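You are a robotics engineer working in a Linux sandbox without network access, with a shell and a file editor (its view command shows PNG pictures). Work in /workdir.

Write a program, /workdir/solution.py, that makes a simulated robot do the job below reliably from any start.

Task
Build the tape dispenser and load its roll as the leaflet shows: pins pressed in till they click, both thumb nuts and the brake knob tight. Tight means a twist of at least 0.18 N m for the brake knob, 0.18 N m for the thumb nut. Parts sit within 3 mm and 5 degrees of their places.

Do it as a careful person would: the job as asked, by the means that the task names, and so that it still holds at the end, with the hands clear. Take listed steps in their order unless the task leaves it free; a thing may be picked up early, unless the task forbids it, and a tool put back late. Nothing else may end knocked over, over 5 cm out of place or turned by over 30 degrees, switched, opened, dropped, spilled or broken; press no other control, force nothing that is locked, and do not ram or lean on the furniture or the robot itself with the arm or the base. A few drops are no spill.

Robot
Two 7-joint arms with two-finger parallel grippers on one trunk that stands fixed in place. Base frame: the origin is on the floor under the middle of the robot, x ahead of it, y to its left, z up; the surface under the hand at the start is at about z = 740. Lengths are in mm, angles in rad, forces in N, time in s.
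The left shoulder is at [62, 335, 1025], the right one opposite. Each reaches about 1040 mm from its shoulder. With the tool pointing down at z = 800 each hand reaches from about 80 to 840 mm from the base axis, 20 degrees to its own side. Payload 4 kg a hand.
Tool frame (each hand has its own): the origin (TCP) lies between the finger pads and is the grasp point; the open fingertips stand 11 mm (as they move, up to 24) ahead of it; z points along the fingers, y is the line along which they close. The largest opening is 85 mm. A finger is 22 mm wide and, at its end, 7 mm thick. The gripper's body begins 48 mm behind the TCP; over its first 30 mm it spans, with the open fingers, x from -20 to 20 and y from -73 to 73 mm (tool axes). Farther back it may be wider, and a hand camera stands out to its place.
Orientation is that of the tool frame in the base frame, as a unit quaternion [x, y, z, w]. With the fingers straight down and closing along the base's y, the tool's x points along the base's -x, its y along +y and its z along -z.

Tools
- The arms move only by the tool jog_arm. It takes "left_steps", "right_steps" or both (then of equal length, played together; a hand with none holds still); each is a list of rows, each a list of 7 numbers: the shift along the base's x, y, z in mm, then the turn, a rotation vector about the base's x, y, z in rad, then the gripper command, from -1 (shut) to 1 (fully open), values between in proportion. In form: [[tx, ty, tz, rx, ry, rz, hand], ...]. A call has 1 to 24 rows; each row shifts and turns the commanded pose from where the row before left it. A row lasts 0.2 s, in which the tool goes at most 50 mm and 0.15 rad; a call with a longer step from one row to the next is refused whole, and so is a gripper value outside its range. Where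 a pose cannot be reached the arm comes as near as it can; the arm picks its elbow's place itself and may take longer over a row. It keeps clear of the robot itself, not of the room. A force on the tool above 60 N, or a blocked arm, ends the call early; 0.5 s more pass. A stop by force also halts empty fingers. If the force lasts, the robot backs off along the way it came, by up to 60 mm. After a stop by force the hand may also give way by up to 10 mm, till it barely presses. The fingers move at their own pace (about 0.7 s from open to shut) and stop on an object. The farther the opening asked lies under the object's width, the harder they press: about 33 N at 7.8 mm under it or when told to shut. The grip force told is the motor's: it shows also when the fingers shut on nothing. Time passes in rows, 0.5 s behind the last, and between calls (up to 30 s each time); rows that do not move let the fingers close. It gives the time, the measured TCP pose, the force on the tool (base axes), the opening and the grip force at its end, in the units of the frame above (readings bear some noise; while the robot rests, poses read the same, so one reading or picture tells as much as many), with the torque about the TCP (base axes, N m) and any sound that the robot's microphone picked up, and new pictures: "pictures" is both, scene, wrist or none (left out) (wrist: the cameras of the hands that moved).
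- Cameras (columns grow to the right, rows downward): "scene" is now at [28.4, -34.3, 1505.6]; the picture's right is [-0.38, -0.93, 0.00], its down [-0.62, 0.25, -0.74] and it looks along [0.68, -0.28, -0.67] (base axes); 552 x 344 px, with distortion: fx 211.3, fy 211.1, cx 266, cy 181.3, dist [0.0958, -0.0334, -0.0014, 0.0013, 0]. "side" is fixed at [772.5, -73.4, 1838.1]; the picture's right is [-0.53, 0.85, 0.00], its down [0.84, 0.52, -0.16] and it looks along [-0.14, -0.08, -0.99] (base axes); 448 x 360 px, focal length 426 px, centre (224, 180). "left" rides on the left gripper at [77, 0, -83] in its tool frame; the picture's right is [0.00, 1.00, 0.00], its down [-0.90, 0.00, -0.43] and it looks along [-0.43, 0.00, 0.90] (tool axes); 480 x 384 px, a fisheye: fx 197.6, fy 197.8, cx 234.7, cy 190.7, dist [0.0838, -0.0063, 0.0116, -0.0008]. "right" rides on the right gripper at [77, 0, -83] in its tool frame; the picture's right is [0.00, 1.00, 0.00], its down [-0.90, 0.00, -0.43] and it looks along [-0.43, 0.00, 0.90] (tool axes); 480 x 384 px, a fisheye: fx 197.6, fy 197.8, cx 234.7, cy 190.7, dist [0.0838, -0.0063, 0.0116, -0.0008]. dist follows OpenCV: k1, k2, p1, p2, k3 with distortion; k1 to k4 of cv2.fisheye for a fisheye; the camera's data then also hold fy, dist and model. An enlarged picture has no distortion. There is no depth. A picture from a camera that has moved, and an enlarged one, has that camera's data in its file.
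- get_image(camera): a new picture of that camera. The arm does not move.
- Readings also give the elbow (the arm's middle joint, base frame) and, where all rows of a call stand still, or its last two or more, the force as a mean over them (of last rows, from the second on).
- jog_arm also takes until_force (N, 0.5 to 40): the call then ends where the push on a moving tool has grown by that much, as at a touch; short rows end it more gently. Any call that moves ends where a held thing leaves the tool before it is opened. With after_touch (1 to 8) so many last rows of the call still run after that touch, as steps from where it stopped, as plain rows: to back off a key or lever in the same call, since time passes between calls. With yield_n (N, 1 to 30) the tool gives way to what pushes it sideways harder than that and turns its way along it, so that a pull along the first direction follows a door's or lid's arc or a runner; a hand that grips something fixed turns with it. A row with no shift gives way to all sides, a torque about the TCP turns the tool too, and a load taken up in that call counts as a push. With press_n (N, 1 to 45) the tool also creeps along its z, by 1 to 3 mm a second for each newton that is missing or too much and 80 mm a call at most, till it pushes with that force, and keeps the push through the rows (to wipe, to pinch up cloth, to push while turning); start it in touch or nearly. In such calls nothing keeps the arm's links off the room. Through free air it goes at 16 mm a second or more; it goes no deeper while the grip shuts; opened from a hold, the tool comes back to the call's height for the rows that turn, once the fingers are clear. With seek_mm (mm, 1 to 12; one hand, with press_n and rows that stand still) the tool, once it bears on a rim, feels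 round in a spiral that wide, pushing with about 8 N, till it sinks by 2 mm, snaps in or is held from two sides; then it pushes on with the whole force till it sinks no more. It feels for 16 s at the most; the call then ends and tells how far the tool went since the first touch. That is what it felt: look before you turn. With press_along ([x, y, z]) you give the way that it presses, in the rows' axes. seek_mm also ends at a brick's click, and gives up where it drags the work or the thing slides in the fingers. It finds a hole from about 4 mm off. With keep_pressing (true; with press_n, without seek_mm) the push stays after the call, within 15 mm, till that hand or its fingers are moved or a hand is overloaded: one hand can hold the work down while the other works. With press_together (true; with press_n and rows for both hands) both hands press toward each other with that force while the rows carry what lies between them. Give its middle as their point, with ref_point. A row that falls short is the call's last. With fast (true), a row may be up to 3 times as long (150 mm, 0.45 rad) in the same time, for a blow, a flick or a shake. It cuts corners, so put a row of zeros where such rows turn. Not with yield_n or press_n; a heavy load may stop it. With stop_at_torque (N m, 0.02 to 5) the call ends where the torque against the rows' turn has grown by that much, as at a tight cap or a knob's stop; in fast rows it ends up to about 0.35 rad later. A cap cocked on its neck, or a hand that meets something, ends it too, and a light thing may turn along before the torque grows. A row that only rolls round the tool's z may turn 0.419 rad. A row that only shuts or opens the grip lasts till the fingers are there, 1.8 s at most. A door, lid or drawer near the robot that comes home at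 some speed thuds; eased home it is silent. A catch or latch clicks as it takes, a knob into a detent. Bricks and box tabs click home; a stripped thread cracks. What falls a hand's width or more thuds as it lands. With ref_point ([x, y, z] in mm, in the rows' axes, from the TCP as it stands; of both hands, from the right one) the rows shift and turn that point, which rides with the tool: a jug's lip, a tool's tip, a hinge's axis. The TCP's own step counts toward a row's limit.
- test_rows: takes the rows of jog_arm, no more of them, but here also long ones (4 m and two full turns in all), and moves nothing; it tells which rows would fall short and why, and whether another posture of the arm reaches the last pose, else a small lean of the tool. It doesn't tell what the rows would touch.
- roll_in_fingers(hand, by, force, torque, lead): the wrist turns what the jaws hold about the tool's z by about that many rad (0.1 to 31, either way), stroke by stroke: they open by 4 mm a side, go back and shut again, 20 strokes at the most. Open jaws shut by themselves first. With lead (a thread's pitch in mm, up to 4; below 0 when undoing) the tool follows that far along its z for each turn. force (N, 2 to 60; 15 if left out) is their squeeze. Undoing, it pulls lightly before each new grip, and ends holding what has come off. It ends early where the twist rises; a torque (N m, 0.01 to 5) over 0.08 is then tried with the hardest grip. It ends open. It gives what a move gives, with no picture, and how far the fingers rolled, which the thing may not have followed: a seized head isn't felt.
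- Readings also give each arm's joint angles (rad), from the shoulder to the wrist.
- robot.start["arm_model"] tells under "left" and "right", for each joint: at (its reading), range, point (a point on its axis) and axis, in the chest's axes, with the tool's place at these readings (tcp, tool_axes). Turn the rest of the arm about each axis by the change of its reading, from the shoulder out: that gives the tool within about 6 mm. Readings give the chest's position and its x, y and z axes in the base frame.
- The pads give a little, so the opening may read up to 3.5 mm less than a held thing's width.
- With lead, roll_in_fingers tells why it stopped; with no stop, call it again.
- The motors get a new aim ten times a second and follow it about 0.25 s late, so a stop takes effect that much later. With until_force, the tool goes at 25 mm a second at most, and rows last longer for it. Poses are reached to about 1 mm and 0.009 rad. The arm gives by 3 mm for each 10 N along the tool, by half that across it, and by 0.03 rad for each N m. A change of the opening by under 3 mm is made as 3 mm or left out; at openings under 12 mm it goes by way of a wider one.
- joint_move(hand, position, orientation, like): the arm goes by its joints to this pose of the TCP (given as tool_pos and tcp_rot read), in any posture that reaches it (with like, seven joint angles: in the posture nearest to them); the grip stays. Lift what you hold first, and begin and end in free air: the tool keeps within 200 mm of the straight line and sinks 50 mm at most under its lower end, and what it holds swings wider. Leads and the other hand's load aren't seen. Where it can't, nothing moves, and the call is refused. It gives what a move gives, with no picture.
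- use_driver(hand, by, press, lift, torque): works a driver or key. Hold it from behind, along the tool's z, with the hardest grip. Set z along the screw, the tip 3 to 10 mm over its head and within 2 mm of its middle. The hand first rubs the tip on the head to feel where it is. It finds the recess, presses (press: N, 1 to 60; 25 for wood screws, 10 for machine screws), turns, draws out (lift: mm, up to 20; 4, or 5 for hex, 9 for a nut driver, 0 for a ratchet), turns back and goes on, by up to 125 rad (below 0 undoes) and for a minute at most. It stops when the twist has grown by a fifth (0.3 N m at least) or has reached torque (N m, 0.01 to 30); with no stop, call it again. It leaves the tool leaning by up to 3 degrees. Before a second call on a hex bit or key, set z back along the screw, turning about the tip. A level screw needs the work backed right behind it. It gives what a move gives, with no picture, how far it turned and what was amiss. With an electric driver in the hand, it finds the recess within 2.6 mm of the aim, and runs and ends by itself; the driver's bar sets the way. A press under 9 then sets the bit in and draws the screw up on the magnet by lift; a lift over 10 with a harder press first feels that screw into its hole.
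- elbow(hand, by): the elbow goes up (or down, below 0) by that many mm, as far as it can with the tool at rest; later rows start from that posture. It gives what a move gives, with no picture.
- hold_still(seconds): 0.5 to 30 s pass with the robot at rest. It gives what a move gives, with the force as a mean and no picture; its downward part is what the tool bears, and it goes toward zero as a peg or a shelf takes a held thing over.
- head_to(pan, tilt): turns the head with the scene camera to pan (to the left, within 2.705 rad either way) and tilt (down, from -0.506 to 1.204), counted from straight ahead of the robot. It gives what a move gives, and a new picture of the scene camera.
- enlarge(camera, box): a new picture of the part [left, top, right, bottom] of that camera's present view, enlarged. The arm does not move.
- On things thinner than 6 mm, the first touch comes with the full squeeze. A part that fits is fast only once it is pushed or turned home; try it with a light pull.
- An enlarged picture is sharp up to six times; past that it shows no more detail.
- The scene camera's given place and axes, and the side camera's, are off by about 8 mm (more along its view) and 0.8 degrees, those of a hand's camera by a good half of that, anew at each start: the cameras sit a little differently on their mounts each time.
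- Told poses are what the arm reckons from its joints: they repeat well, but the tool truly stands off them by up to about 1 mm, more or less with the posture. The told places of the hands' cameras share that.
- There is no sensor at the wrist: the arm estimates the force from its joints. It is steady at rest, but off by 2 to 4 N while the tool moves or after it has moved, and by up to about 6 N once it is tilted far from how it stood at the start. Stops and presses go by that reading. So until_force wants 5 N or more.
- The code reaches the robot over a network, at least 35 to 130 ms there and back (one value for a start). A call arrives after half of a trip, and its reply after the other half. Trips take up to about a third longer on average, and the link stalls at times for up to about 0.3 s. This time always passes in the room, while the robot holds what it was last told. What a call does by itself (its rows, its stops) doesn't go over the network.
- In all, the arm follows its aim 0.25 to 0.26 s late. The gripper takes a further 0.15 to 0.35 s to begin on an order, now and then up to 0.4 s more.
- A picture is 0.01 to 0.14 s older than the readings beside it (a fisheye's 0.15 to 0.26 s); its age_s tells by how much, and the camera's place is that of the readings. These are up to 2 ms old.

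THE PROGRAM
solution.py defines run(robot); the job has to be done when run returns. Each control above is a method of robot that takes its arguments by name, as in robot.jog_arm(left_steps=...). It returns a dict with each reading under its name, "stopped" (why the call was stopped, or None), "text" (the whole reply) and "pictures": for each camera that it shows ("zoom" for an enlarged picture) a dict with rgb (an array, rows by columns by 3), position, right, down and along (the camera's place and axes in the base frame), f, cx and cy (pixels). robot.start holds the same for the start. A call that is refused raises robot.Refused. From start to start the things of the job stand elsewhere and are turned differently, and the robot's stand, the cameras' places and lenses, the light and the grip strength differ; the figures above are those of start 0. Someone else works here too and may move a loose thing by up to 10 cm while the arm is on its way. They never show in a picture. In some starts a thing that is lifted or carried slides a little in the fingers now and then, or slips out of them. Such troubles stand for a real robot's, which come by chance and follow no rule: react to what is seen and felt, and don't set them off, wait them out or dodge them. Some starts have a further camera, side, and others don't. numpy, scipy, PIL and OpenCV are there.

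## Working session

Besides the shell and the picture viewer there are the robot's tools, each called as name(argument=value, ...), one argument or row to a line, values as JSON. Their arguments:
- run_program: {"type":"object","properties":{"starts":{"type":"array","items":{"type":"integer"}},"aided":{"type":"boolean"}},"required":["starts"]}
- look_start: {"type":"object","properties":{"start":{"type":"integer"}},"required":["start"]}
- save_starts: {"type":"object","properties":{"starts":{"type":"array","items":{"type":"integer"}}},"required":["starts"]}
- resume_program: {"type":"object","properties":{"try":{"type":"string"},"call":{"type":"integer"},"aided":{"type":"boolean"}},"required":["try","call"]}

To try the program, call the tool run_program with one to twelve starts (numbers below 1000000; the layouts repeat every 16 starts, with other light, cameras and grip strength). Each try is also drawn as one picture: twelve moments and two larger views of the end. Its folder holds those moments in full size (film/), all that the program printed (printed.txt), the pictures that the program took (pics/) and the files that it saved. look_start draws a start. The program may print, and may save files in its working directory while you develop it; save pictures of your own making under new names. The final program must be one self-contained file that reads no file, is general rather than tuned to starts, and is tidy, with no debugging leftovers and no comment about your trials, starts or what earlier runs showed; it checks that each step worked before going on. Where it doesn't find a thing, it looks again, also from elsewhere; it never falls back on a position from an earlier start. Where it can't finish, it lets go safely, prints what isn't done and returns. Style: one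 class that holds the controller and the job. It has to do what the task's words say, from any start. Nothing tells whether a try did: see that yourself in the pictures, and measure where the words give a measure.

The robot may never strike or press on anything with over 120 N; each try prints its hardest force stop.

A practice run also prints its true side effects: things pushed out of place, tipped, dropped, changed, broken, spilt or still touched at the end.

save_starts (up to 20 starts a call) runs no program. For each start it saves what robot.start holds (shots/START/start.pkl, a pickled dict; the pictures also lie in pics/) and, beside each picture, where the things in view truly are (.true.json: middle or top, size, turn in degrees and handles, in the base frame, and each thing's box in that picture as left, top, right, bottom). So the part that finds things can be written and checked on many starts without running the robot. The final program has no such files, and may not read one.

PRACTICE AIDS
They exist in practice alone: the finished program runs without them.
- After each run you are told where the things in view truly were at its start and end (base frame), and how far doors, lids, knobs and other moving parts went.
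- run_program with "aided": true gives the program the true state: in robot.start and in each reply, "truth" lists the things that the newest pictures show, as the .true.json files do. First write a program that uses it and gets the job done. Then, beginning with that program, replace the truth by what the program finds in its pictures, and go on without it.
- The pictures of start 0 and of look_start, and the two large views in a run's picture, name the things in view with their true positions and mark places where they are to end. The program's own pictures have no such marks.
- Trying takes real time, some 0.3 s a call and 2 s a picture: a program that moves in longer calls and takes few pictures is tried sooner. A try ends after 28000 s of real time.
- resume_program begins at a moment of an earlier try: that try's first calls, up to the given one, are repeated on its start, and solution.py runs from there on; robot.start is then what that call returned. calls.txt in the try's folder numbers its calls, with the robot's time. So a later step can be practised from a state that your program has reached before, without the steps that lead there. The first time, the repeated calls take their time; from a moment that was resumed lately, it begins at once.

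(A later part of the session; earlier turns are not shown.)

View /workdir/pics/a.png

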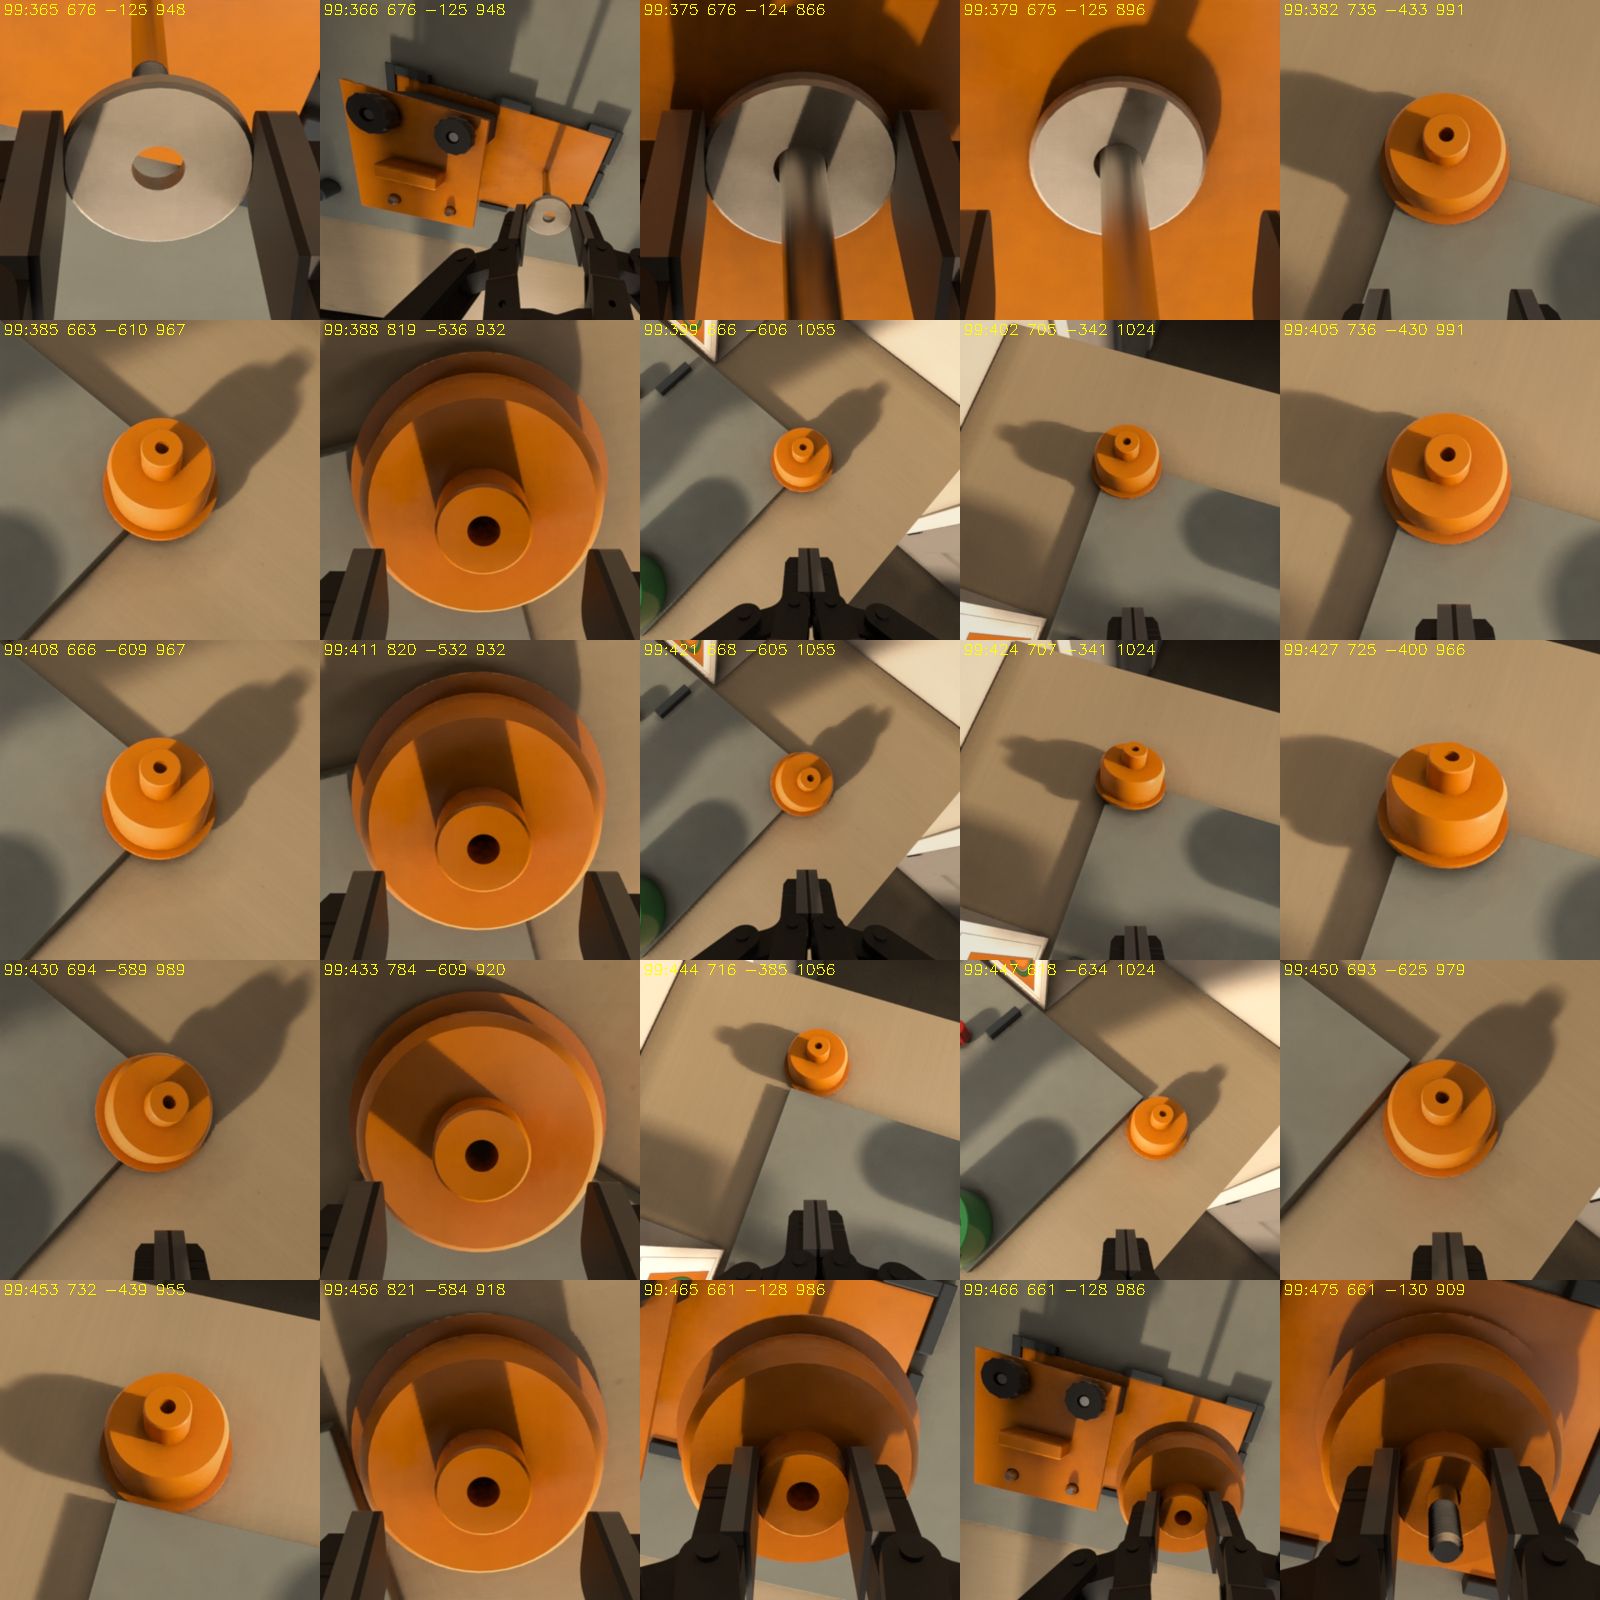

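```bash
cd /workdir && cmp solution.py final_A.py && echo same && wc -l solution.py src/*.py && ls
```

```text
same
  1879 solution.py
   233 src/a_geom.py
   140 src/b_vis.py
   115 src/c_kit.py
   109 src/d_arm.py
   320 src/e_find.py
   118 src/e_plan.py
   235 src/f_ctl.py
   198 src/g_job.py
   411 src/h_act.py
  3758 total
__pycache__
_lib.py
base.py
c1.py
c2.py
c3.py
c4.py
c5.py
c6.py
cal11.pkl
cal_r.pkl
cals.pkl
collect_tail.py
dev.py
devtail.py
exp1.py
final.py
final_A.py
kin.py
l1.py
lg.py
m1.py
m2.py
m3.py
m4.py
m5.py
m6.py
m7.py
mk.sh
mkfinal.py
mkres.py
mont.py
pics
rep.py
resume.pkl
runs
shots
solution.py
src
src_014
src_015
start0
sub.py
t_col.py
t_fin.py
t_hold.py
t_ins.py
t_pin.py
t_pin2.py
t_pin3.py
t_pin4.py
t_plan.py
t_route.py
t_show.py
t_sur.py
tt.py
util_run.py
vw.py
```

```bash
cd /workdir && cat src/e_find.py
```

```text
# ----------------------------------------------------------------------------
# Finding things in pictures
# ----------------------------------------------------------------------------


def read_board(view, kit, bodies, usual=None):
    """Notes the board's colour in a view, and how many pixels a mm of it takes."""
    pixels = np.stack(np.meshgrid(*(np.arange(4, n, 12) for n in view.size)), axis=-1).reshape(-1, 2)
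    floor, rgb, eye = on_level(view, pixels, kit[2, 3]), view.rgb[pixels[:, 1], pixels[:, 0]], view.T[:3, 3]
    plain = (np.ptp(np.log(rgb + 8), axis=-1) < 0.75) & (distance(BOARD, apply(inv(kit), floor)) < 1)
    plain[plain] = ~hidden([view.fingers, *bodies], floor[plain] + UP, eye)
    view.board = np.median(rgb[plain], axis=0) if plain.sum() > 60 or usual is None else usual
    view.scale = view.f / min(np.median(norm(floor - eye)), 600)


def plate_guesses(view, level):
    """Poses of the orange patches in a view that have the side plate's size."""
    mask = cv2.morphologyEx((likeness(view, "orange") > 0.5).astype(np.uint8), cv2.MORPH_OPEN, np.ones((5, 5)))
    rated = []
    for contour in cv2.findContours(mask, cv2.RETR_EXTERNAL, cv2.CHAIN_APPROX_NONE)[0]:
        flat = on_level(view, contour[:, 0], level + 6)[:, :2].astype(np.float32)
        middle, (a, b), turn = cv2.minAreaRect(flat)
        misfit = abs(min(a, b) - 116) + abs(max(a, b) - 220)
        if misfit < 70:
            yaw = wrap(2 * deg(turn + 90 * (a > b))) / 2
            rated.append((misfit, pose((*middle, level), UP * yaw)))
    return [T for _, T in sorted(rated, key=lambda r: r[0])]


def fit(views, solids, T, others, slack, spans, pivot=None, step=2.0):
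    """Moves solids until their edges lie on those in the views. `slack` is how far
    they may be from T, along and about the axes of `pivot`; `spans` are the
    ever shorter distances (mm) over which edges are looked for."""
    pivot = pose(body(solids, T).mid) if pivot is None else pivot
    rest = inv(pivot) @ T
    x, slack = np.zeros(6), np.array(slack)

    def placed(x):
        return pivot @ pose(x[:3], x[3:]) @ rest

    def residuals(x):
        now = placed(x)
        return np.concatenate([misses(e, now) for e in edges])

    for span in spans:
        edges = [seen_edges(v, solids, placed(x), [v.fingers, *others], step) for v in views]
        edges = [match_edges(e, max(span * e.scale, 1.5)) for e in edges if len(e.own)]
        if edges:
            weights = np.concatenate([e.strength * np.where(e.rim, 0.3, 0.15) for e in edges])
            x = robust_solve(residuals, weights, lambda x: x / slack, x, max(0.5, 0.3 * span * edges[0].scale))
    return placed(x)


def calibrate(views, plate):
    """The camera's true place on the hand and the side plate's pose, from views of
    the plate: first by its orange outline alone, then by all its edges."""
    slack = np.concatenate([[6, 6, 6, 0.012, 0.012, 0.012], [20, 20, 3, 1e-4, 1e-4, 0.1],
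                            np.tile([0.3, 0.3, 0.3, 0.001, 0.001, 0.001], len(views))])
    x = np.zeros(len(slack))

    def placed(x):
        for view, sway in zip(views, x[12:].reshape(-1, 6)):
            view.T = nudged(view.tool, sway) @ nudged(CAMERA_MOUNT, x[:6])
        return nudged(plate, x[6:12])

    def residuals(x):
        T = placed(x)
        return np.concatenate([misses(e, T) for e in edges])

    for span, rough in ((25, True), (12, True), (5, True), (3, True), (3, False), (2, False), (1.5, False),
                        (1, False), (0.5, False)):
        T = placed(x)
        solids = SIDE_PLATE[:1] if rough else SIDE_PLATE
        edges = [seen_edges(v, solids, T, [body(NEST, T), v.fingers], 2.0) for v in views]
        edges = [e for e in edges if len(e.own)]
        for e in edges:
            match_edges(e, max(span * e.scale, 1.5), np.dstack([likeness(e.view, "orange")] * 2) if rough else None)
        weights = np.concatenate([e.strength * (e.outer if rough else 1) for e in edges])
        x = robust_solve(residuals, 0.3 * weights, lambda x: x / slack, x, max(0.5, span))
    return nudged(CAMERA_MOUNT, x[:6]), placed(x)


def edge_hits(views, solids, T, others, within_mm=0.5, step=2.0):
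    """A thing's edges in each view, with how well each point of them shows just where it should."""
    edges = [seen_edges(view, solids, T, [view.fingers, *others], step) for view in views]
    edges = [e for e in edges if len(e.own)]
    for e in edges:
        tolerance = max(within_mm * e.scale, 1.0)
        match_edges(e, 2 * tolerance)
        e.hits = e.strength * np.exp(-0.5 * (e.shift / tolerance) ** 2)
    return edges


def edge_share(views, solids, T, others, within_mm=0.5):
    """The share of a thing's edges that show just where they should."""
    edges = edge_hits(views, solids, T, others, within_mm)
    return np.concatenate([e.hits for e in edges]).mean() if edges else 0.0


def best_fit(views, kind, guesses, doubts, others, slack, pivot):
    """The best fit from some guesses at a part's pose, and its edge share. A guess has to be
    better by its doubt than the first, which is the expected one."""
    others = [b for b in others if clearance([b], guesses[0][None, :3, 3], 300.0)[0] < kind.reach + 60]
    rough = [edge_share(views, kind.solids, T, others, 1.2) - 0.5 * doubt for T, doubt in zip(guesses, doubts)]
    fits = []
    for i in {0, *np.argsort(rough)[-5:]}:
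        T = fit(views, kind.solids, guesses[i], others, slack, (2.5, 1.5, 1, 0.5), pivot)
        fits.append((T, edge_share(views, kind.solids, T, others), doubts[i]))
    return max(fits, key=lambda f: f[1] - f[2])[:2]


def fit_between_pads(view, kind, T, pads, others):
    """A held part can only have slid along the pads, most likely lengthwise, and swung between them."""
    lengthwise = sorted(range(-8, 15, 2), key=abs)
    slides = np.array(list(itertools.product((0, -3, 3), lengthwise, (0, -0.12, 0.12))))
    guesses = [pads @ pose((x, 0, z), (0, swing, 0)) @ inv(pads) @ T for x, z, swing in slides]
    doubts = np.abs(slides) @ (0.025, 0.003, 0.3) + 0.05 * slides.any(axis=1)
    return best_fit([view], kind, guesses, doubts, others, (0.4, 0.3, 0.8, 0.006, 0.015, 0.006), pads)


def fit_on_post(views, kind, T, others):
    """A part on its post can only sit too high."""
    guesses = [shifted(T, UP * z) for z in (0, 3, 6, 9)]
    return best_fit(views, kind, guesses, (0, 0.06, 0.07, 0.08), others, (0.4, 0.4, 1.5, 0.005, 0.005, 0.01),
                    pose(apply(T, kind.mid)))[0]


def unfamiliar(view, bodies):
    """1 in a view, but 0 along the edges of known bodies."""
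    mask = np.zeros(view.rgb.shape[:2], np.uint8)
    for b in (view.fingers, *(b for b in bodies if b.solids is not TABLE)):
        key = (id(b.solids), b.T.tobytes())
        if key not in view.maps:
            view.maps[key] = seen_edges(view, b.solids, b.T, [], 2.0).pixels
        col, row = np.round(view.maps[key]).astype(int).T
        mask[row, col] = 1
    return 1 - grown(mask, max(1.7 * view.scale, 2)).astype(np.float32)


def covered(view, bodies, but=lambda b, s: False):
    """1 where bodies lie in a view, but for some of their solids."""
    mask = np.zeros(view.rgb.shape[:2], np.uint8)
    for b in bodies:
        for s in b.solids:
            if s.kind != "hole" and not but(b, s):
                pixels = project(view, apply(b.T, np.vstack([c[0] for c in creases(s, 4)])))
                cv2.fillConvexPoly(mask, cv2.convexHull(np.clip(pixels, -5000, 5000).astype(np.int32)), 1)
    return grown(mask, 2)


def rating(views, kind, T, others):
    """How well the views bear out a part at a pose (about 0.8 if it is there): its edges
    show, but not as those of other things, and its colour lies inside its outline but not outside."""
    hits, new, steps = [], [], []
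    for e in edge_hits(views, kind.solids, T, others):
        sides = e.pixels + np.array([-1, 1])[:, None, None] * max(1.2 * e.scale, 2.2) * e.normal
        inside, outside = sample(likeness(e.view, kind.colour), sides)
        new.append(sample(unfamiliar(e.view, others), e.pixels[None])[0])
        hits.append(e.hits * new[-1])
        steps.append(np.column_stack([(inside - outside) * new[-1], 0.35 + 0.65 * new[-1]])[e.outer])
    if not hits:
        return 0.0
    step, weight = np.vstack(steps).sum(axis=0)
    return 0.65 * np.concatenate(hits).sum() / (0.35 + 0.65 * np.concatenate(new)).sum() + 0.35 * step / (weight + 1)


def on_floor(points, bodies, board):
    """Points dropped onto the highest floor that is under them."""
    feet = points * (1, 1, 0) + UP * (board + FLOORS[0])
    for level in board + np.array(FLOORS[1:]):
        solid = clearance(bodies, points * (1, 1, 0) + UP * (level - 1), 1.0) < 0
        feet[solid & (level < np.maximum(points[..., 2], board) + 6), 2] = level
    return feet


def spots(views, kind, bodies, kit, area):
    """Places in an area of the kit's frame where a part's colour gathers, best first."""
    (x0, x1), (y0, y1) = np.clip(area[0], -250, 230), np.clip(area[1], -540, 540)
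    xy = np.stack(np.meshgrid(np.arange(x0, x1, 2.0), np.arange(y0, y1, 2.0), [100.0]), axis=-1)[:, :, 0]
    feet = on_floor(apply(kit, xy), bodies, kit[2, 3])
    small = [b for b in bodies if b.reach < 300]

    def floor(b, s):
        return kind.colour != "orange" and s.half[0] > 40 and (s.half[2] <= 3 or b.T[2, 3] > kit[2, 3] + 8)

    maps = [likeness(v, kind.colour) * unfamiliar(v, bodies) * (1 - covered(v, small, floor)) for v in views]
    free = [1 - grown(covered(v, [v.fingers]), 0.03 * v.f).astype(np.float32) for v in views]
    size = np.clip(1.2 * np.abs(kind.skin[:, :2]).max(), 0.4 * kind.reach, kind.reach) / 2
    beyond, best = circle(0.7 * kind.reach + 3, 0, (0, 0), 1e3)[0][:, :2], 0
    for level in (4, 12, 24, kind.height):
        total, count = 0, 0
        for view, image, shown in zip(views, maps, free):
            pixels = project(view, feet + UP * level)
            seen = within(view, pixels) * sample(shown, pixels)
            here = cv2.GaussianBlur(sample(image, pixels) * seen, (0, 0), 0.6 * size)
            around = [ndimage.shift(here, d, order=0, mode="nearest") for d in beyond]
            blob = here - np.max([a + b for a, b in zip(around[:6], around[6:])], axis=0) / 2
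            total, count = total + seen * np.sqrt(np.maximum(blob, 0)), count + seen
        best = np.maximum(best, total / (count + 0.5))
    peaks = (best >= ndimage.maximum_filter(best, int(2 * size) + 5)) & (best > 0.15)
    return feet[peaks][np.argsort(-best[peaks])]


def attitudes(kind):
    """The ways in which a part may stand, lean or lie."""
    if kind.round:
        tilts, step = ([0, 13, 27, 42, 58, 74, 90], 0.26) if kind.stands else ([*range(0, 68, 11), 75, 83, 90], 0.11)
        tilts += [] if kind.flips else [180 - tilt for tilt in tilts[:-1]]
        return [pose(turn=UP * a) @ pose(turn=(0, tilt, 0)) for tilt in deg(tilts)
                for a in np.arange(0, 2 * np.pi - 0.1, step / max(np.sin(tilt), 0.01))]
    faces = [(0, 0, 0), (0, np.pi / 2, 0), (np.pi / 2, 0, 0)] if kind.flips else [(0, 0, 0), (np.pi, 0, 0)]
    leans = [(0, 0, 0), (0.24, 0, 0), (-0.24, 0, 0), (0, 0.24, 0), (0, -0.24, 0)]
    return [pose(turn=UP * a) @ pose(turn=lean) @ pose(turn=face) for face in faces for lean in leans
            for a in np.arange(0, np.pi * (1 if kind.flips else 2), np.pi / 18)]


def evidence(view, colour, bodies, centre, cell, half):
    """Around a point, in cells of `cell` mm and for 16 directions: how strong an edge
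    lies across that direction, and how much of the colour ends there."""
    zoom = cell * view.f / norm(centre - view.T[:3, 3])
    corner = project(view, centre) - half * zoom
    grid = corner + zoom * np.stack(np.meshgrid(*[np.arange(2 * half + 1)] * 2), axis=-1)
    soft, like = (sample(cv2.GaussianBlur(a, (0, 0), 0.5 * zoom), grid) for a in (view.soft, likeness(view, colour)))
    gy, gx = np.gradient(soft, axis=(0, 1))
    edges, ends = [], []
    for a in np.arange(16) * np.pi / 8:
        c, s = np.cos(a), np.sin(a)
        across = np.maximum(norm(c * gx + s * gy) - 0.7 * norm(c * gy - s * gx), 0)
        edges.append(cv2.GaussianBlur(across / (across + 0.06), (0, 0), 0.6))
        inside, outside = (ndimage.shift(like, (k * s, k * c), order=1) for k in (1.8, -1.8))
        ends.append(inside - outside)
    weight = within(view, grid) * (0.25 + 0.75 * sample(unfamiliar(view, bodies), grid))
    return Bag(view=view, corner=corner, zoom=zoom, maps=np.array([edges, ends]) * weight)


def scan(views, kind, foot, bodies, radius):
    """Tries a part in every attitude near a point on the board; the poses, best first."""
    cell = np.clip(kind.reach / 16, 1.0, 2.2)
    sway = int((radius + 16) / cell)
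    half = sway + int((1.35 * kind.reach + 20) / cell)
    fields = [evidence(view, kind.colour, bodies, foot + UP * 15, cell, half) for view in views]
    shifts = lattice((-radius, radius), (-radius, radius), (0, 0), cell)
    shifts = np.vstack([shifts + UP * z for z in range(-12, 13, 4)])
    rated, screens = [], [b for b in bodies if b.reach < 300]
    extent = int((radius + kind.reach) / 2) + 2
    cells = 2.0 * (np.moveaxis(np.indices((2 * extent + 1, 2 * extent + 1, extent + 8)), 0, -1) - (extent, extent, 7))
    depth = np.maximum(-clearance(bodies, foot + cells, 0.0) - 1.5, 0)
    probes = kind.bulk[::max(len(kind.bulk) // 40, 1)]
    for A in attitudes(kind):
        lowest = apply(A, kind.skin - kind.mid)[:, 2].min()
        T = shifted(A @ pose(-kind.mid), foot - UP * lowest)
        index = np.round((shifts[:, None] + apply(T, probes) - foot - cells[0, 0, 0]) / 2).astype(int)
        sunk = depth[tuple(np.clip(index, 0, np.array(depth.shape) - 1).T)].max(axis=0)
        mid, total = apply(T, kind.mid), -0.08 * len(views) * sunk
        for f in fields:
            e = seen_edges(f.view, kind.solids, T, screens, 3 * cell)
            if not e.outer.any():
                continue
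            col, row = np.clip(np.round((e.pixels - f.corner) / f.zoom) - sway, 0, 2 * (half - sway)).astype(int).T
            way = np.round(np.arctan2(e.normal[:, 1], e.normal[:, 0]) * 8 / np.pi).astype(int) % 16
            windows = np.lib.stride_tricks.sliding_window_view(f.maps, (2 * sway + 1,) * 2, axis=(2, 3))
            score = 1.5 * windows[0, way, row, col].mean(axis=0) + windows[1, way, row, col][e.outer].mean(axis=0)
            moved = (project(f.view, mid + shifts) - project(f.view, mid)) / f.zoom + sway
            total += sample(score.astype(np.float32), moved[None])[0]
        rated.append((total.max(), shifted(T, shifts[total.argmax()])))
    return [T for _, T in sorted(rated, key=lambda r: -r[0])]


def turn_between(kind, A, B):
    """The angle between two poses of a part, its symmetry aside."""
    if kind.round:
        a = angle(A[:3, 2], B[:3, 2])
        return min(a, np.pi - a) if kind.flips else a
    return min(norm(offset(A, B @ twin)[3:]) for twin in kind.twins)


def levelled(kind, T, bodies, board):
    """The nearest pose in which a part stands or lies level on what is under it."""
    up = T[2, :3] * (np.abs(T[2, :3]) == np.abs(T[2, :3]).max())
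    if kind.round and not up[2]:
        up = T[2, :3] * (1, 1, 0)
    up, mid = T[:3, :3] @ up, apply(T, kind.mid)
    T = pose(mid, unit(np.cross(up, UP)) * angle(up, UP)) @ shifted(T, -mid)
    return shifted(T, UP * (on_floor(mid[None], bodies, board)[0, 2] - apply(T, kind.skin)[:, 2].min()))


def search(views, kind, foot, bodies, board, expected=None):
    """The best pose of a part near a point on the floor, and its rating. Close views come
    with an expected pose; a doubtful fit in them is shaken, as glints and shadows may mislead it."""
    views = [v for v in views if within(v, project(v, foot + UP * 10), -10)]
    if not views:
        return None, 0.0
    bodies = [b for b in bodies if clearance([b], foot[None], 200.0)[0] < kind.reach + 90]

    def refined(T, flat):
        slack = (5, 5, 0.5, 0.001, 0.001, 0.15) if flat else (5, 5, 4 if len(views) > 1 else 1.5, 0.15, 0.15, 0.15)
        T = levelled(kind, T, bodies, board) if flat else T
        T = fit(views, kind.solids, T, bodies, slack, (4, 2.5, 1.5, 1, 0.6))
        gap = clearance(bodies, apply(T, kind.bulk)).min()
        return T, rating(views, kind, T, bodies) + 0.04 * flat - 0.03 * max(gap - 2, 0) - 0.06 * max(-gap - 1.5, 0)

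    poses = scan(views, kind, foot, bodies, 18.0 if expected is None else 12.0)
    again = np.append(apply(poses[0], kind.mid)[:2], foot[2])
    if norm(again - foot) > 9:
        poses = scan(views, kind, again, bodies, 10.0)
    level = [T for T in poses if np.abs(T[2, :3]).max() > 0.999 or kind.round and abs(T[2, 2]) < 0.01]
    rated = [] if expected is None else [refined(expected, False), refined(expected, True)]
    for candidates, count, flat in ((poses, 5, False), (level, 3, True)):
        tried = []
        for T in candidates:
            if len(tried) < count and all(turn_between(kind, T, t) > min(0.42, 12 / kind.reach) for t in tried):
                tried.append(T)
                rated.append(refined(T, flat))
    best = max(rated, key=lambda r: r[1])
    for shake in np.random.default_rng(0).normal(size=(60, 6)) * (2, 2, 3, 0.1, 0.1, 0.08):
        if expected is not None and 0.35 < best[1] < 0.66:
            T = nudged(best[0] @ pose(kind.mid), shake) @ pose(-kind.mid)
            best = max(best, refined(T, False), key=lambda r: r[1])
    return best
```

```bash
cd /workdir && cat src/g_job.py && cat src/f_ctl.py
```

```text
    # ---- finding -----------------------------------------------------------

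    def find_plate(self):
        for hand, y in (("right", -60), ("left", 120), ("right", -260), ("left", 320)):
            view = self.view_from(hand, pose((500, y, TABLE_Z + 310)) @ pointing_down(0, 0.12),
                                  lattice((380, 820), (y - 330, y + 330), (TABLE_Z, TABLE_Z), 700))
            for guess in plate_guesses(view, self.kit[2, 3]):
                guess = fit([view], SIDE_PLATE + NEST, guess, [], (5, 5, 5, 0.01, 0.01, 0.03), (6, 4, 3))
                if guess[0, 3] < 780 and edge_share([view], SIDE_PLATE + NEST, guess, []) > 0.4:
                    self.kit = self.plate = pose((*guess[:2, 3], self.kit[2, 3]), UP * offset(np.eye(4), guess)[5])
                    return
        raise Setback("the side plate was not found")

    def learn_hand(self, hand):
        """Finds where this hand's camera sits, and where the kit is by this arm's reckoning."""
        for turn in (0, 0.2, -0.2):
            views = self.plate_views(hand, turn)
            mount, plate = calibrate(views, self.plate)
            if edge_share(views, SIDE_PLATE, plate, [body(NEST, plate)]) > 0.62:
                self.mount[hand], self.kit, self.plate = mount, plate, plate
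                tiles = self.tile_views(hand)
                self.kit = fit(tiles, BOARD + NEST + sum(HOLDERS, []), plate, [body(SIDE_PLATE, plate)],
                               (1, 1, 0.3, 1e-4, 1e-4, 0.005), (3, 2, 1), pivot=plate, step=5.0)
                return tiles
        raise Setback(f"the {hand} camera could not be lined up")

    def survey(self, views, area=((-250, 230), (-540, 540))):
        """Looks in wide views for every loose part whose place is not known."""
        for part in sorted(self.parts, key=lambda p: -np.sort(np.ptp(p.kind.skin, axis=0))[1:].prod()):
            if part.T is None:
                world, best = self.world(), 0.42
                for foot in spots(views, part.kind, world, self.kit, area)[:4]:
                    if any(norm(foot - seen) < 25 for seen in part.mistaken):
                        continue
                    good = [v for v in views if within(v, project(v, foot + UP * 20), 12)]
                    nearest = min(good or views, key=lambda v: norm(v.T[:3, 3] - foot))
                    good = [v for v in good if v.hand == nearest.hand][:3]
                    T, score = search(good, part.kind, foot, world, self.kit[2, 3])
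                    if score > best:
                        part.T, best = T, score
                    if best > 0.62:
                        break

    def look_for(self, part):
        """Looks for a part that is not where it was thought: on its post, in its holder,
        along the way on which it was lost, then all over."""
        goal = self.plate @ part.goal
        if part.trail and norm((part.trail[-1] - goal[:3, 3])[:2]) < 50:
            gap = self.gap_under(part, goal)
            if gap is not None:
                part.T = shifted(goal, UP * gap)
                return
        if part.store is not None and self.is_in_store(part, self.close_views(part, self.kit @ part.store)):
            return
        for place in line(*part.trail[::-1], 120) if part.trail else ():
            if part.T is None:
                middle = np.append(place[:2], self.kit[2, 3])
                area = lattice((-160, 160), (-160, 160), (0, 0), 400) + middle
                hand = self.hand_for(middle)
                views = [self.view_from(hand, T, area) for T in self.stations(hand, middle, 330)]
                x, y, _ = apply(inv(self.kit), middle)
                self.survey(views, ((x - 160, x + 160), (y - 160, y + 160)))
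        for ahead in (-150, -30):
            for hand in sorted(HANDS, key=lambda h: h != self.active):
                if part.T is None:
                    self.survey(self.tile_views(hand, ahead))
        if part.T is None:
            part.mistaken.clear()
            raise Setback("it was not found")

    def lose(self, part, first, last):
        """Notes that a part went astray somewhere between two points."""
        part.T, part.seat, part.trail, part.tried = None, None, [first, last], []

    def hand_for(self, point):
        return min(HANDS, key=lambda h: norm(self.arm[h].shoulder - point) + 120 * (h != self.active))

    def close_views(self, part, T, hand=None):
        """Two pictures, from different sides, of the place where a part would be at a pose."""
        kind, mid = part.kind, apply(T, part.kind.mid)
        hand = hand or self.hand_for(mid)
        area = lattice(*[(-kind.reach - 14, kind.reach + 14)] * 2, (0, 0), 400) + mid
        stations = self.stations(hand, mid, 150 + 1.3 * kind.reach, part)
        return [self.view_from(hand, station, area) for station in stations]

    def is_in_store(self, part, views):
        """Whether the views show a part where the kit holds it; if so, notes just how it sits."""
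        store, world = self.kit @ part.store, self.world(part)
        slack = (2, 2, 0.5, 0.002, 0.002, 0.002) if part.kind is WASHER else (1, 1, 0.5, 0.015, 0.015, 0.03)
        T = fit(views, part.kind.solids, store, world, slack, (3, 2, 1, 0.5), store)
        share = edge_share(views, part.kind.solids, T, world)
        self.note("stored", part.kind.name, offset(store, T), share)  #dev
        if share > 0.5:
            part.T = T
        return share > 0.5

    def inspect(self, part, hand):
        """Measures a loose part from close by, with the hand that is to take it. The more
        often it could not be taken there, the more clearly it has to show."""
        self.use(hand)
        views, world = self.close_views(part, part.T, hand), self.world(part)
        stored = part.store is not None and norm((part.T - self.kit @ part.store)[:2, 3]) < 6
        if stored and self.is_in_store(part, views):
            return
        foot = on_floor(apply(part.T, [part.kind.mid]), world, self.kit[2, 3])[0]
        T, score = search(views, part.kind, foot, world, self.kit[2, 3], part.T)
        self.note("inspected", part.kind.name, offset(part.T, T)[:3] if T is not None else None, score, np.degrees(angle(T[:3, 2], UP)) if T is not None else None)  #dev
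        if score < 0.52 + 0.03 * len(part.tried):
            part.mistaken.append(foot)
            self.lose(part, foot, foot)
            raise Setback("it is not where it was seen")
        part.T = T

    def gap_under(self, part, T, glance=False):
        """How far over the pose T a part is seen to sit on its post; None if it is not there.
        With `glance`, a look from where the hand is does if it shows the part fully seated."""
        kind, hand = part.kind, self.active
        for quick in (True, False)[not glance:]:
            views = ([self.view_from(hand, self.tool(hand), apply(T, kind.skin), 12)] if quick else
                     self.close_views(part, T, hand))
            world = self.world(part)
            seen = fit_on_post(views, kind, T, world)
            share = min(edge_share([view], kind.solids, seen, world) for view in views)
            self.note("  sits", offset(T, seen) * (1, 1, 1, 57, 57, 57), share)  #dev
            if share > 0.55 and not (quick and seen[2, 3] - T[2, 3] > 1.5):
                return seen[2, 3] - T[2, 3]
        return None

    # ---- planning ----------------------------------------------------------

    def resting_places(self, part, hand, upright):
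        """Poses in which a hand can leave a part clear on the board, with their costs."""
        kind, world = part.kind, [b for b in self.world(part) if b.reach < 300]
        radius = np.abs(kind.skin[:, :2]).max()
        places = apply(self.kit, lattice((BOARD_X[0] + radius + 12, BOARD_X[1] - 60), (-370, 370), (0, 0), 15))
        room = clearance(world, places + UP * 6, 200.0) - radius
        tools = np.array([pose(p + UP * 60) @ pointing_down() for p in places])
        reach = {h: posture(self.arm[h], tools)[1] > 0.15 for h in HANDS}
        costs = (0.0015 * norm(places - (self.plate @ part.goal)[:3, 3]) + 0.02 * np.maximum(70 - room, 0)
                 + 0.5 * ~reach[hand] + 0.8 * ~(reach["left"] & reach["right"]))
        chosen = []
        for i in np.argsort(costs):
            if room[i] > 14 and len(chosen) < 8 and all(norm(places[i] - places[j]) > 55 for j in chosen):
                chosen.append(i)
        faces = [np.eye(4)] if upright else [
            pose(UP * np.abs(kind.skin[:, 0]).max(), (0, s * np.pi / 2, 0)) @ pose(-kind.mid) for s in (-1, 1)]
        faces = [pose(turn=UP * a) @ face for a in np.arange(12) * np.pi / 6 for face in faces]
        targets = np.array([shifted(face, places[i]) for i in chosen for face in faces]).reshape(-1, 4, 4)
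        clear = clearance(world, spread(targets, kind.skin), 12.0).min(axis=1) > 9
        return targets[clear], np.repeat(costs[chosen], len(faces))[clear]

    def seats(self, part):
        """The poses, in the plate's frame, in which a part may be let go at its goal, with their costs."""
        lifts = (0, 2, 4) if part.kind is WASHER else (0,)
        seats = np.array([pose(UP * lift) @ part.goal @ twin for lift in lifts
                          for twin in part.kind.twins if twin[2, 2] > 0])
        return seats, 0.3 * (seats[:, 2, 3] - part.goal[2, 3])

    def move_to_goal(self, part, T, hand):
        kind, g = part.kind, grasps(part.kind)
        seats, costs = self.seats(part)
        allowed = g.coaxial if kind.screws else np.abs(g.leans) < deg(31 if kind.stands else 65)
        grasp_costs = np.where(allowed, 2 * g.leans ** 2, np.inf)
        move = best_move(self.arm[hand], kind, T, self.plate @ seats, costs, grasp_costs,
                         kind.entry + HOVER - part.goal[2, 3], self.world(part), part.tried)
        move.final = True
        return move

    def move_to_board(self, part, T, hand, upright):
        """A move to a resting place from which the part can be taken further."""
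        targets, costs = self.resting_places(part, hand, upright)
        for _ in range(4):
            if not len(targets):
                break
            move = best_move(self.arm[hand], part.kind, T, targets, costs, 0 * grasps(part.kind).costs, 40,
                             self.world(part), part.tried)
            move.final = False
            if np.isinf(move.cost) or self.plan(part, move.target, 1 if upright else 2):
                return move
            keep = norm(targets[:, :3, 3] - move.target[:3, 3]) > 30
            keep |= angle(targets[:, :3, 1], move.target[:3, 1]) > (4 if part.kind.round and upright else 1)
            targets, costs = targets[keep], costs[keep]
        return Bag(cost=np.inf)

    def plan(self, part, T, most=3):
        """The next move of a part that lies at T, of `most` moves: to its goal if one grasp allows
        it, else to a place where it stands upright or, failing that, lies on its side."""
        ways = (lambda hand: self.move_to_goal(part, T, hand),
                lambda hand: self.move_to_board(part, T, hand, part.kind.stands),
                lambda hand: self.move_to_board(part, T, hand, False))
        for way in ways[:most]:
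            moves = {hand: way(hand) for hand in HANDS}
            hand = min(HANDS, key=lambda h: moves[h].cost + 0.6 * (h != self.active))
            if np.isfinite(moves[hand].cost):
                moves[hand].hand, moves[hand].seat = hand, inv(self.plate) @ moves[hand].target
                return moves[hand]
        return None
# ----------------------------------------------------------------------------
# The controller and the job
# ----------------------------------------------------------------------------

ATTEMPTS = 12
HOVER = 14.0
TWIST = 0.33
STILL = np.zeros(6)


def twist_reached(reply):
    """The twist (N m) at which a call of roll_in_fingers ended, or 0."""
    if "rose to the torque" in reply["text"]:
        return TWIST
    told = re.search(r"at about ([0-9.]+) N m", reply["text"])
    return float(told[1]) if told else 0.0


class Setback(Exception):
    """A step did not work out; it may be tried again."""


class DispenserBuilder:
    """Builds the tape dispenser with two arms and their hand cameras."""

    def __init__(self, robot):
        self.robot = robot
        self.state = dict(robot.start)
        chest = np.array(robot.start["chest position"])
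        self.arm = {h: arm_lengths(robot.start["arm_model"][h], chest) for h in HANDS}
        self.lens = {h: robot.start["pictures"][h] for h in HANDS}
        self.mount = {h: CAMERA_MOUNT for h in HANDS}
        self.opening = {h: OPEN for h in HANDS}
        self.active = None
        self.kit = pose((600, 0, TABLE_Z + BOARD_THICKNESS))
        self.plate = None
        self.reckoning = {}
        self.board_colour = {}
        self.parts = [Bag(kind=k, goal=pose(goal), store=store and pose(store), T=None, seat=None, done=False,
                          trail=[], mistaken=[], tried=[]) for k, goal, store in STEPS]
        self.held = None
        self.clicked = False

    # ---- moving ------------------------------------------------------------

    def call(self, control, **arguments):
        try:
            reply = getattr(self.robot, control)(**arguments)
        except self.robot.Refused as why:
            raise Setback(f"{control} was refused ({why})") from why
        self.state.update(reply)
        self.clicked |= bool(re.search("heard:.*(snap|click)", reply["text"]))
        return reply

    def tool(self, hand):
        turn = Rotation.from_quat(self.state[f"{hand}_tcp_rot"]).as_rotvec()
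        return pose(self.state[f"{hand}_tool_pos"], turn)

    def gap(self, hand):
        return self.state[f"{hand}_finger_gap"]

    def jog(self, hand, steps, **options):
        """Plays steps (shift and turn) with the present grip; returns the last reply."""
        grip = float(np.clip(2 * self.opening[hand] / OPEN - 1, -1, 1))
        rows = [[*map(float, step), grip] for step in steps]
        for first in range(0, len(rows), 24):
            reply = self.call("jog_arm", pictures="none", **{f"{hand}_steps": rows[first:first + 24]}, **options)
            if reply["stopped"] or "out of reach" in reply["text"]:
                break
        return reply

    def set_opening(self, hand, opening):
        self.opening[hand] = opening
        self.jog(hand, [STILL])

    def follow(self, hand, corners, shift=45.0, turn=0.14, **options):
        """Goes in straight lines through poses, and rests briefly at each."""
        last, steps = self.tool(hand), []
        for corner in corners:
            for T in between(self.arm[hand], last, corner, shift, turn):
                steps.append(offset(last, T))
                last = T
            steps.append(STILL)
        return self.jog(hand, steps, **options)

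    def is_at(self, hand, T, tolerance=4.0):
        miss = offset(self.tool(hand), T)
        return norm(miss[:3]) < tolerance and norm(miss[3:]) < 0.04

    def swing_to(self, hand, T):
        """Goes by the joints, into the elbow-up posture."""
        self.call("joint_move", hand=hand, position=T[:3, 3].tolist(),
                  orientation=Rotation.from_matrix(T[:3, :3]).as_quat().tolist(),
                  like=posture(self.arm[hand], T)[0].tolist())

    def rest_pose(self, hand):
        side = self.arm[hand].side
        return pose((380, 470 * side, TABLE_Z + 290)) @ pointing_down(0.4 * side)

    def use(self, hand):
        """Only one arm is over the table at a time, and places are by its own reckoning."""
        other = self.active
        if other not in (None, hand):
            self.travel(other, self.rest_pose(other))
            self.reckoning[other] = self.kit, self.plate
            self.kit, self.plate = self.reckoning.get(hand, self.reckoning[other])
        self.active = hand

    def world(self, without=None):
        """What the hand has to keep off, and what may hide a part."""
        fixed = [body(s, self.kit) for s in (TABLE, BOARD, LETTERING, NEST, *HOLDERS)]
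        fixed.append(body(LEAFLET, self.kit @ LEAFLET_POSE))
        if self.plate is not None and without is not SIDE_PLATE:
            fixed.append(body(SIDE_PLATE, self.plate))
        held = self.held.part if self.held else None
        return fixed + [body(p.kind.solids, p.T if p.seat is None else self.plate @ p.seat) for p in self.parts
                        if p.T is not None and p is not without and p is not held]

    def room(self, hand, poses, world):
        """The least distance of the hand, and what it holds, from the world at each pose."""
        points = [pad_points(self.gap(hand)), hull_points(self.gap(hand))]
        if self.held and hand == self.held.hand:
            points.append(apply(self.held.T, self.held.part.kind.skin))
        return clearance(world, spread(np.array(poses), np.vstack(points))).min(axis=1)

    def route(self, hand, goal):
        """The lowest way to a pose that keeps clear of everything. A long one also
        keeps over the height of the loose parts, since one may have been moved."""
        arm, start, world = self.arm[hand], self.tool(hand), self.world()
        needed = min(20.0, self.room(hand, [start, goal], world).min() - 1.5)
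        strewn = world + [body(TABLE, shifted(self.kit, UP * 52))] * int(norm(offset(start, goal)[:2]) > 70)
        for level in (None, 110, 140, 170, 200, 240):
            corners = [goal]
            if level:
                corners = [pulled_in(arm, shifted(T, UP * max(self.kit[2, 3] + level - T[2, 3], 0)))
                           for T in (start, goal)] + corners
            legs = [between(arm, a, b, 10, 0.1) for a, b in zip([start] + corners, corners)]
            crossing = self.room(hand, legs[len(legs) // 2], strewn).min()
            if crossing >= (20.0 if level else needed) and self.room(hand, sum(legs, []), world).min() >= needed:
                break
        return [b for a, b in zip([start] + corners, corners) if norm(offset(a, b)) > 0.02] or [goal]

    def travel(self, hand, goal):
        """Goes to a pose in free air. If the joints run out on the way, the arm
        changes its posture high over the table and comes down from there."""
        pace = dict(shift=30.0, turn=0.12) if self.held else {}
        for attempt in range(3):
            self.follow(hand, self.route(hand, goal), **pace)
            self.check_hold()
            if self.is_at(hand, goal):
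                return
            if "force" in (self.state["stopped"] or "") or norm(self.state[f"{hand}_force"]) > 14:
                raise Setback("something is in the way")
            if attempt or self.state["stopped"] or "out of reach" in self.state["text"]:
                high = [pulled_in(self.arm[hand], shifted(T, UP * max(self.kit[2, 3] + 230 - T[2, 3], 0)))
                        for T in (self.tool(hand), goal)]
                self.follow(hand, high[:1], **pace)
                try:
                    self.swing_to(hand, high[1])
                except Setback:
                    self.swing_to(hand, self.rest_pose(hand))
        raise Setback("the arm did not get to a pose")

    # ---- looking -----------------------------------------------------------

    def picture(self, hand, points, margin=0.0):
        """An enlarged picture that takes in the given points, and `margin` mm around them."""
        lens, tool = self.lens[hand], self.tool(hand)
        p = apply(inv(tool @ self.mount[hand]), points)
        flat = np.clip(p[:, :2] / np.maximum(p[:, 2:], 1), -1.6, 1.6)
        mid = (flat.max(axis=0) + flat.min(axis=0)) / 2
        half = max(np.ptp(flat, axis=0).max() / 2 + margin / max(p[:, 2].mean(), 50), 0.19)
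        corners = mid + half * np.array([[-1, -1], [1, -1], [-1, 1], [1, 1]])
        K = np.array([[lens["f"], 0, lens["cx"]], [0, lens["fy"], lens["cy"]], [0, 0, 1]])
        u, v = cv2.fisheye.distortPoints(corners[None], K, np.array(lens["dist"], float))[0].T
        height, width = lens["rgb"].shape[:2]
        left, top = np.clip([max(u[0], u[2]), max(v[0], v[1])], 0, (width - 40, height - 40))
        right, bottom = np.clip([min(u[1], u[3]), min(v[2], v[3])], (left + 40, top + 40), (width, height))
        reply = self.robot.enlarge(camera=hand, box=[int(round(b)) for b in (left, top, right, bottom)])
        view = make_view(reply["pictures"]["zoom"], tool, self.mount[hand])
        view.hand, view.fingers = hand, body(finger_solids(self.gap(hand) - 1.8 * bool(self.held)) + PALM, tool)
        read_board(view, self.kit, self.world(), self.board_colour.get(hand))
        self.board_colour[hand] = view.board
        self.keep(view)  #dev
        return view

    def camera_pose(self, target, heading, lean, aside, distance):
        """The tool pose that sees a target from a distance, `aside` rad off the
        tool's z toward the fingers."""
        T = pointing_down(heading, lean)
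        ray = T[:3, :3] @ (-np.sin(aside), 0, np.cos(aside))
        return shifted(T, target - distance * ray - T[:3, :3] @ CAMERA_MOUNT[:3, 3])

    def view_from(self, hand, T, points, margin=0.0):
        self.use(hand)
        if not self.is_at(hand, T, 0.1):
            self.travel(hand, pulled_in(self.arm[hand], T))
        self.jog(hand, [STILL])
        return self.picture(hand, points, margin)

    def stations(self, hand, target, distance, part=None):
        """Two tool poses that see a target from well different sides, with nothing in the way."""
        arm, world = self.arm[hand], self.world(part)
        bearing = np.arctan2(*(target - arm.shoulder)[1::-1])
        tools = np.array([self.camera_pose(target, bearing + heading, lean, aside, distance * farther)
                          for heading in np.arange(-1.5, 1.6, 0.5) for lean in (0, 0.3, 0.6, 0.9)
                          for aside in (0.0, 0.2, 0.4) for farther in (1, 1.35)])
        eyes = (tools @ CAMERA_MOUNT)[:, :3, 3]
        ring = circle(12, 0, (0, 0), 20)[0] + target
        blocked = np.array([hidden([b for b in world if b.reach < 300], ring, eye).mean() for eye in eyes])
        slant = angle(eyes - target, UP)
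        costs = (0.5 * strain(arm, tools, 0) + 3 * blocked + norm(eyes - target) / distance
                 + 4 * (slant - 0.5) ** 2 + 0.5 * np.maximum(30 - self.room(hand, tools, self.world()), 0))
        pairs = costs[:, None] + costs + 6 * np.maximum(0.8 - angle(eyes[:, None] - target, eyes - target), 0)
        pair = tools[list(np.unravel_index(pairs.argmin(), pairs.shape))]
        return sorted(pair, key=lambda T: norm(offset(self.tool(hand), T) * (1, 1, 1, 200, 200, 200)))

    def tile_views(self, hand, ahead=-90):
        """Wide pictures of this hand's half of the board, each from two places."""
        side, views = self.arm[hand].side, []
        stations = [self.kit @ pose((ahead, side * y, 300)) @ pointing_down(0, 0.12) for y in (120, 380)]
        for station in sorted(stations, key=lambda T: norm(T[:3, 3] - self.tool(hand)[:3, 3])):
            inner, outer = (apply(self.kit, lattice((-230, 220), (side * y - 170, side * y + 170), (0, 0), 450))
                            for y in (100, 380))
            views += [self.view_from(hand, station, inner), self.picture(hand, outer)]
        return views

    def plate_views(self, hand, turn):
        """The side plate from several heights and sides."""
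        target, arm = apply(self.plate, (0, 0, 20)), self.arm[hand]
        bearing = np.arctan2(*(target - arm.shoulder)[1::-1]) + turn
        corners = apply(self.plate, lattice((-70, 70), (-122, 122), (0, 0), 300))
        return [self.view_from(hand, self.camera_pose(target, bearing + heading, lean, aside, far), corners)
                for heading, lean, aside, far in ((-1.5, 0, 0.3, 250), (-1.0, 0.45, 0, 270), (0, 0.1, 0.1, 360),
                                                  (0, 0.55, -0.05, 280), (1.5, 0, 0.3, 250))]
```

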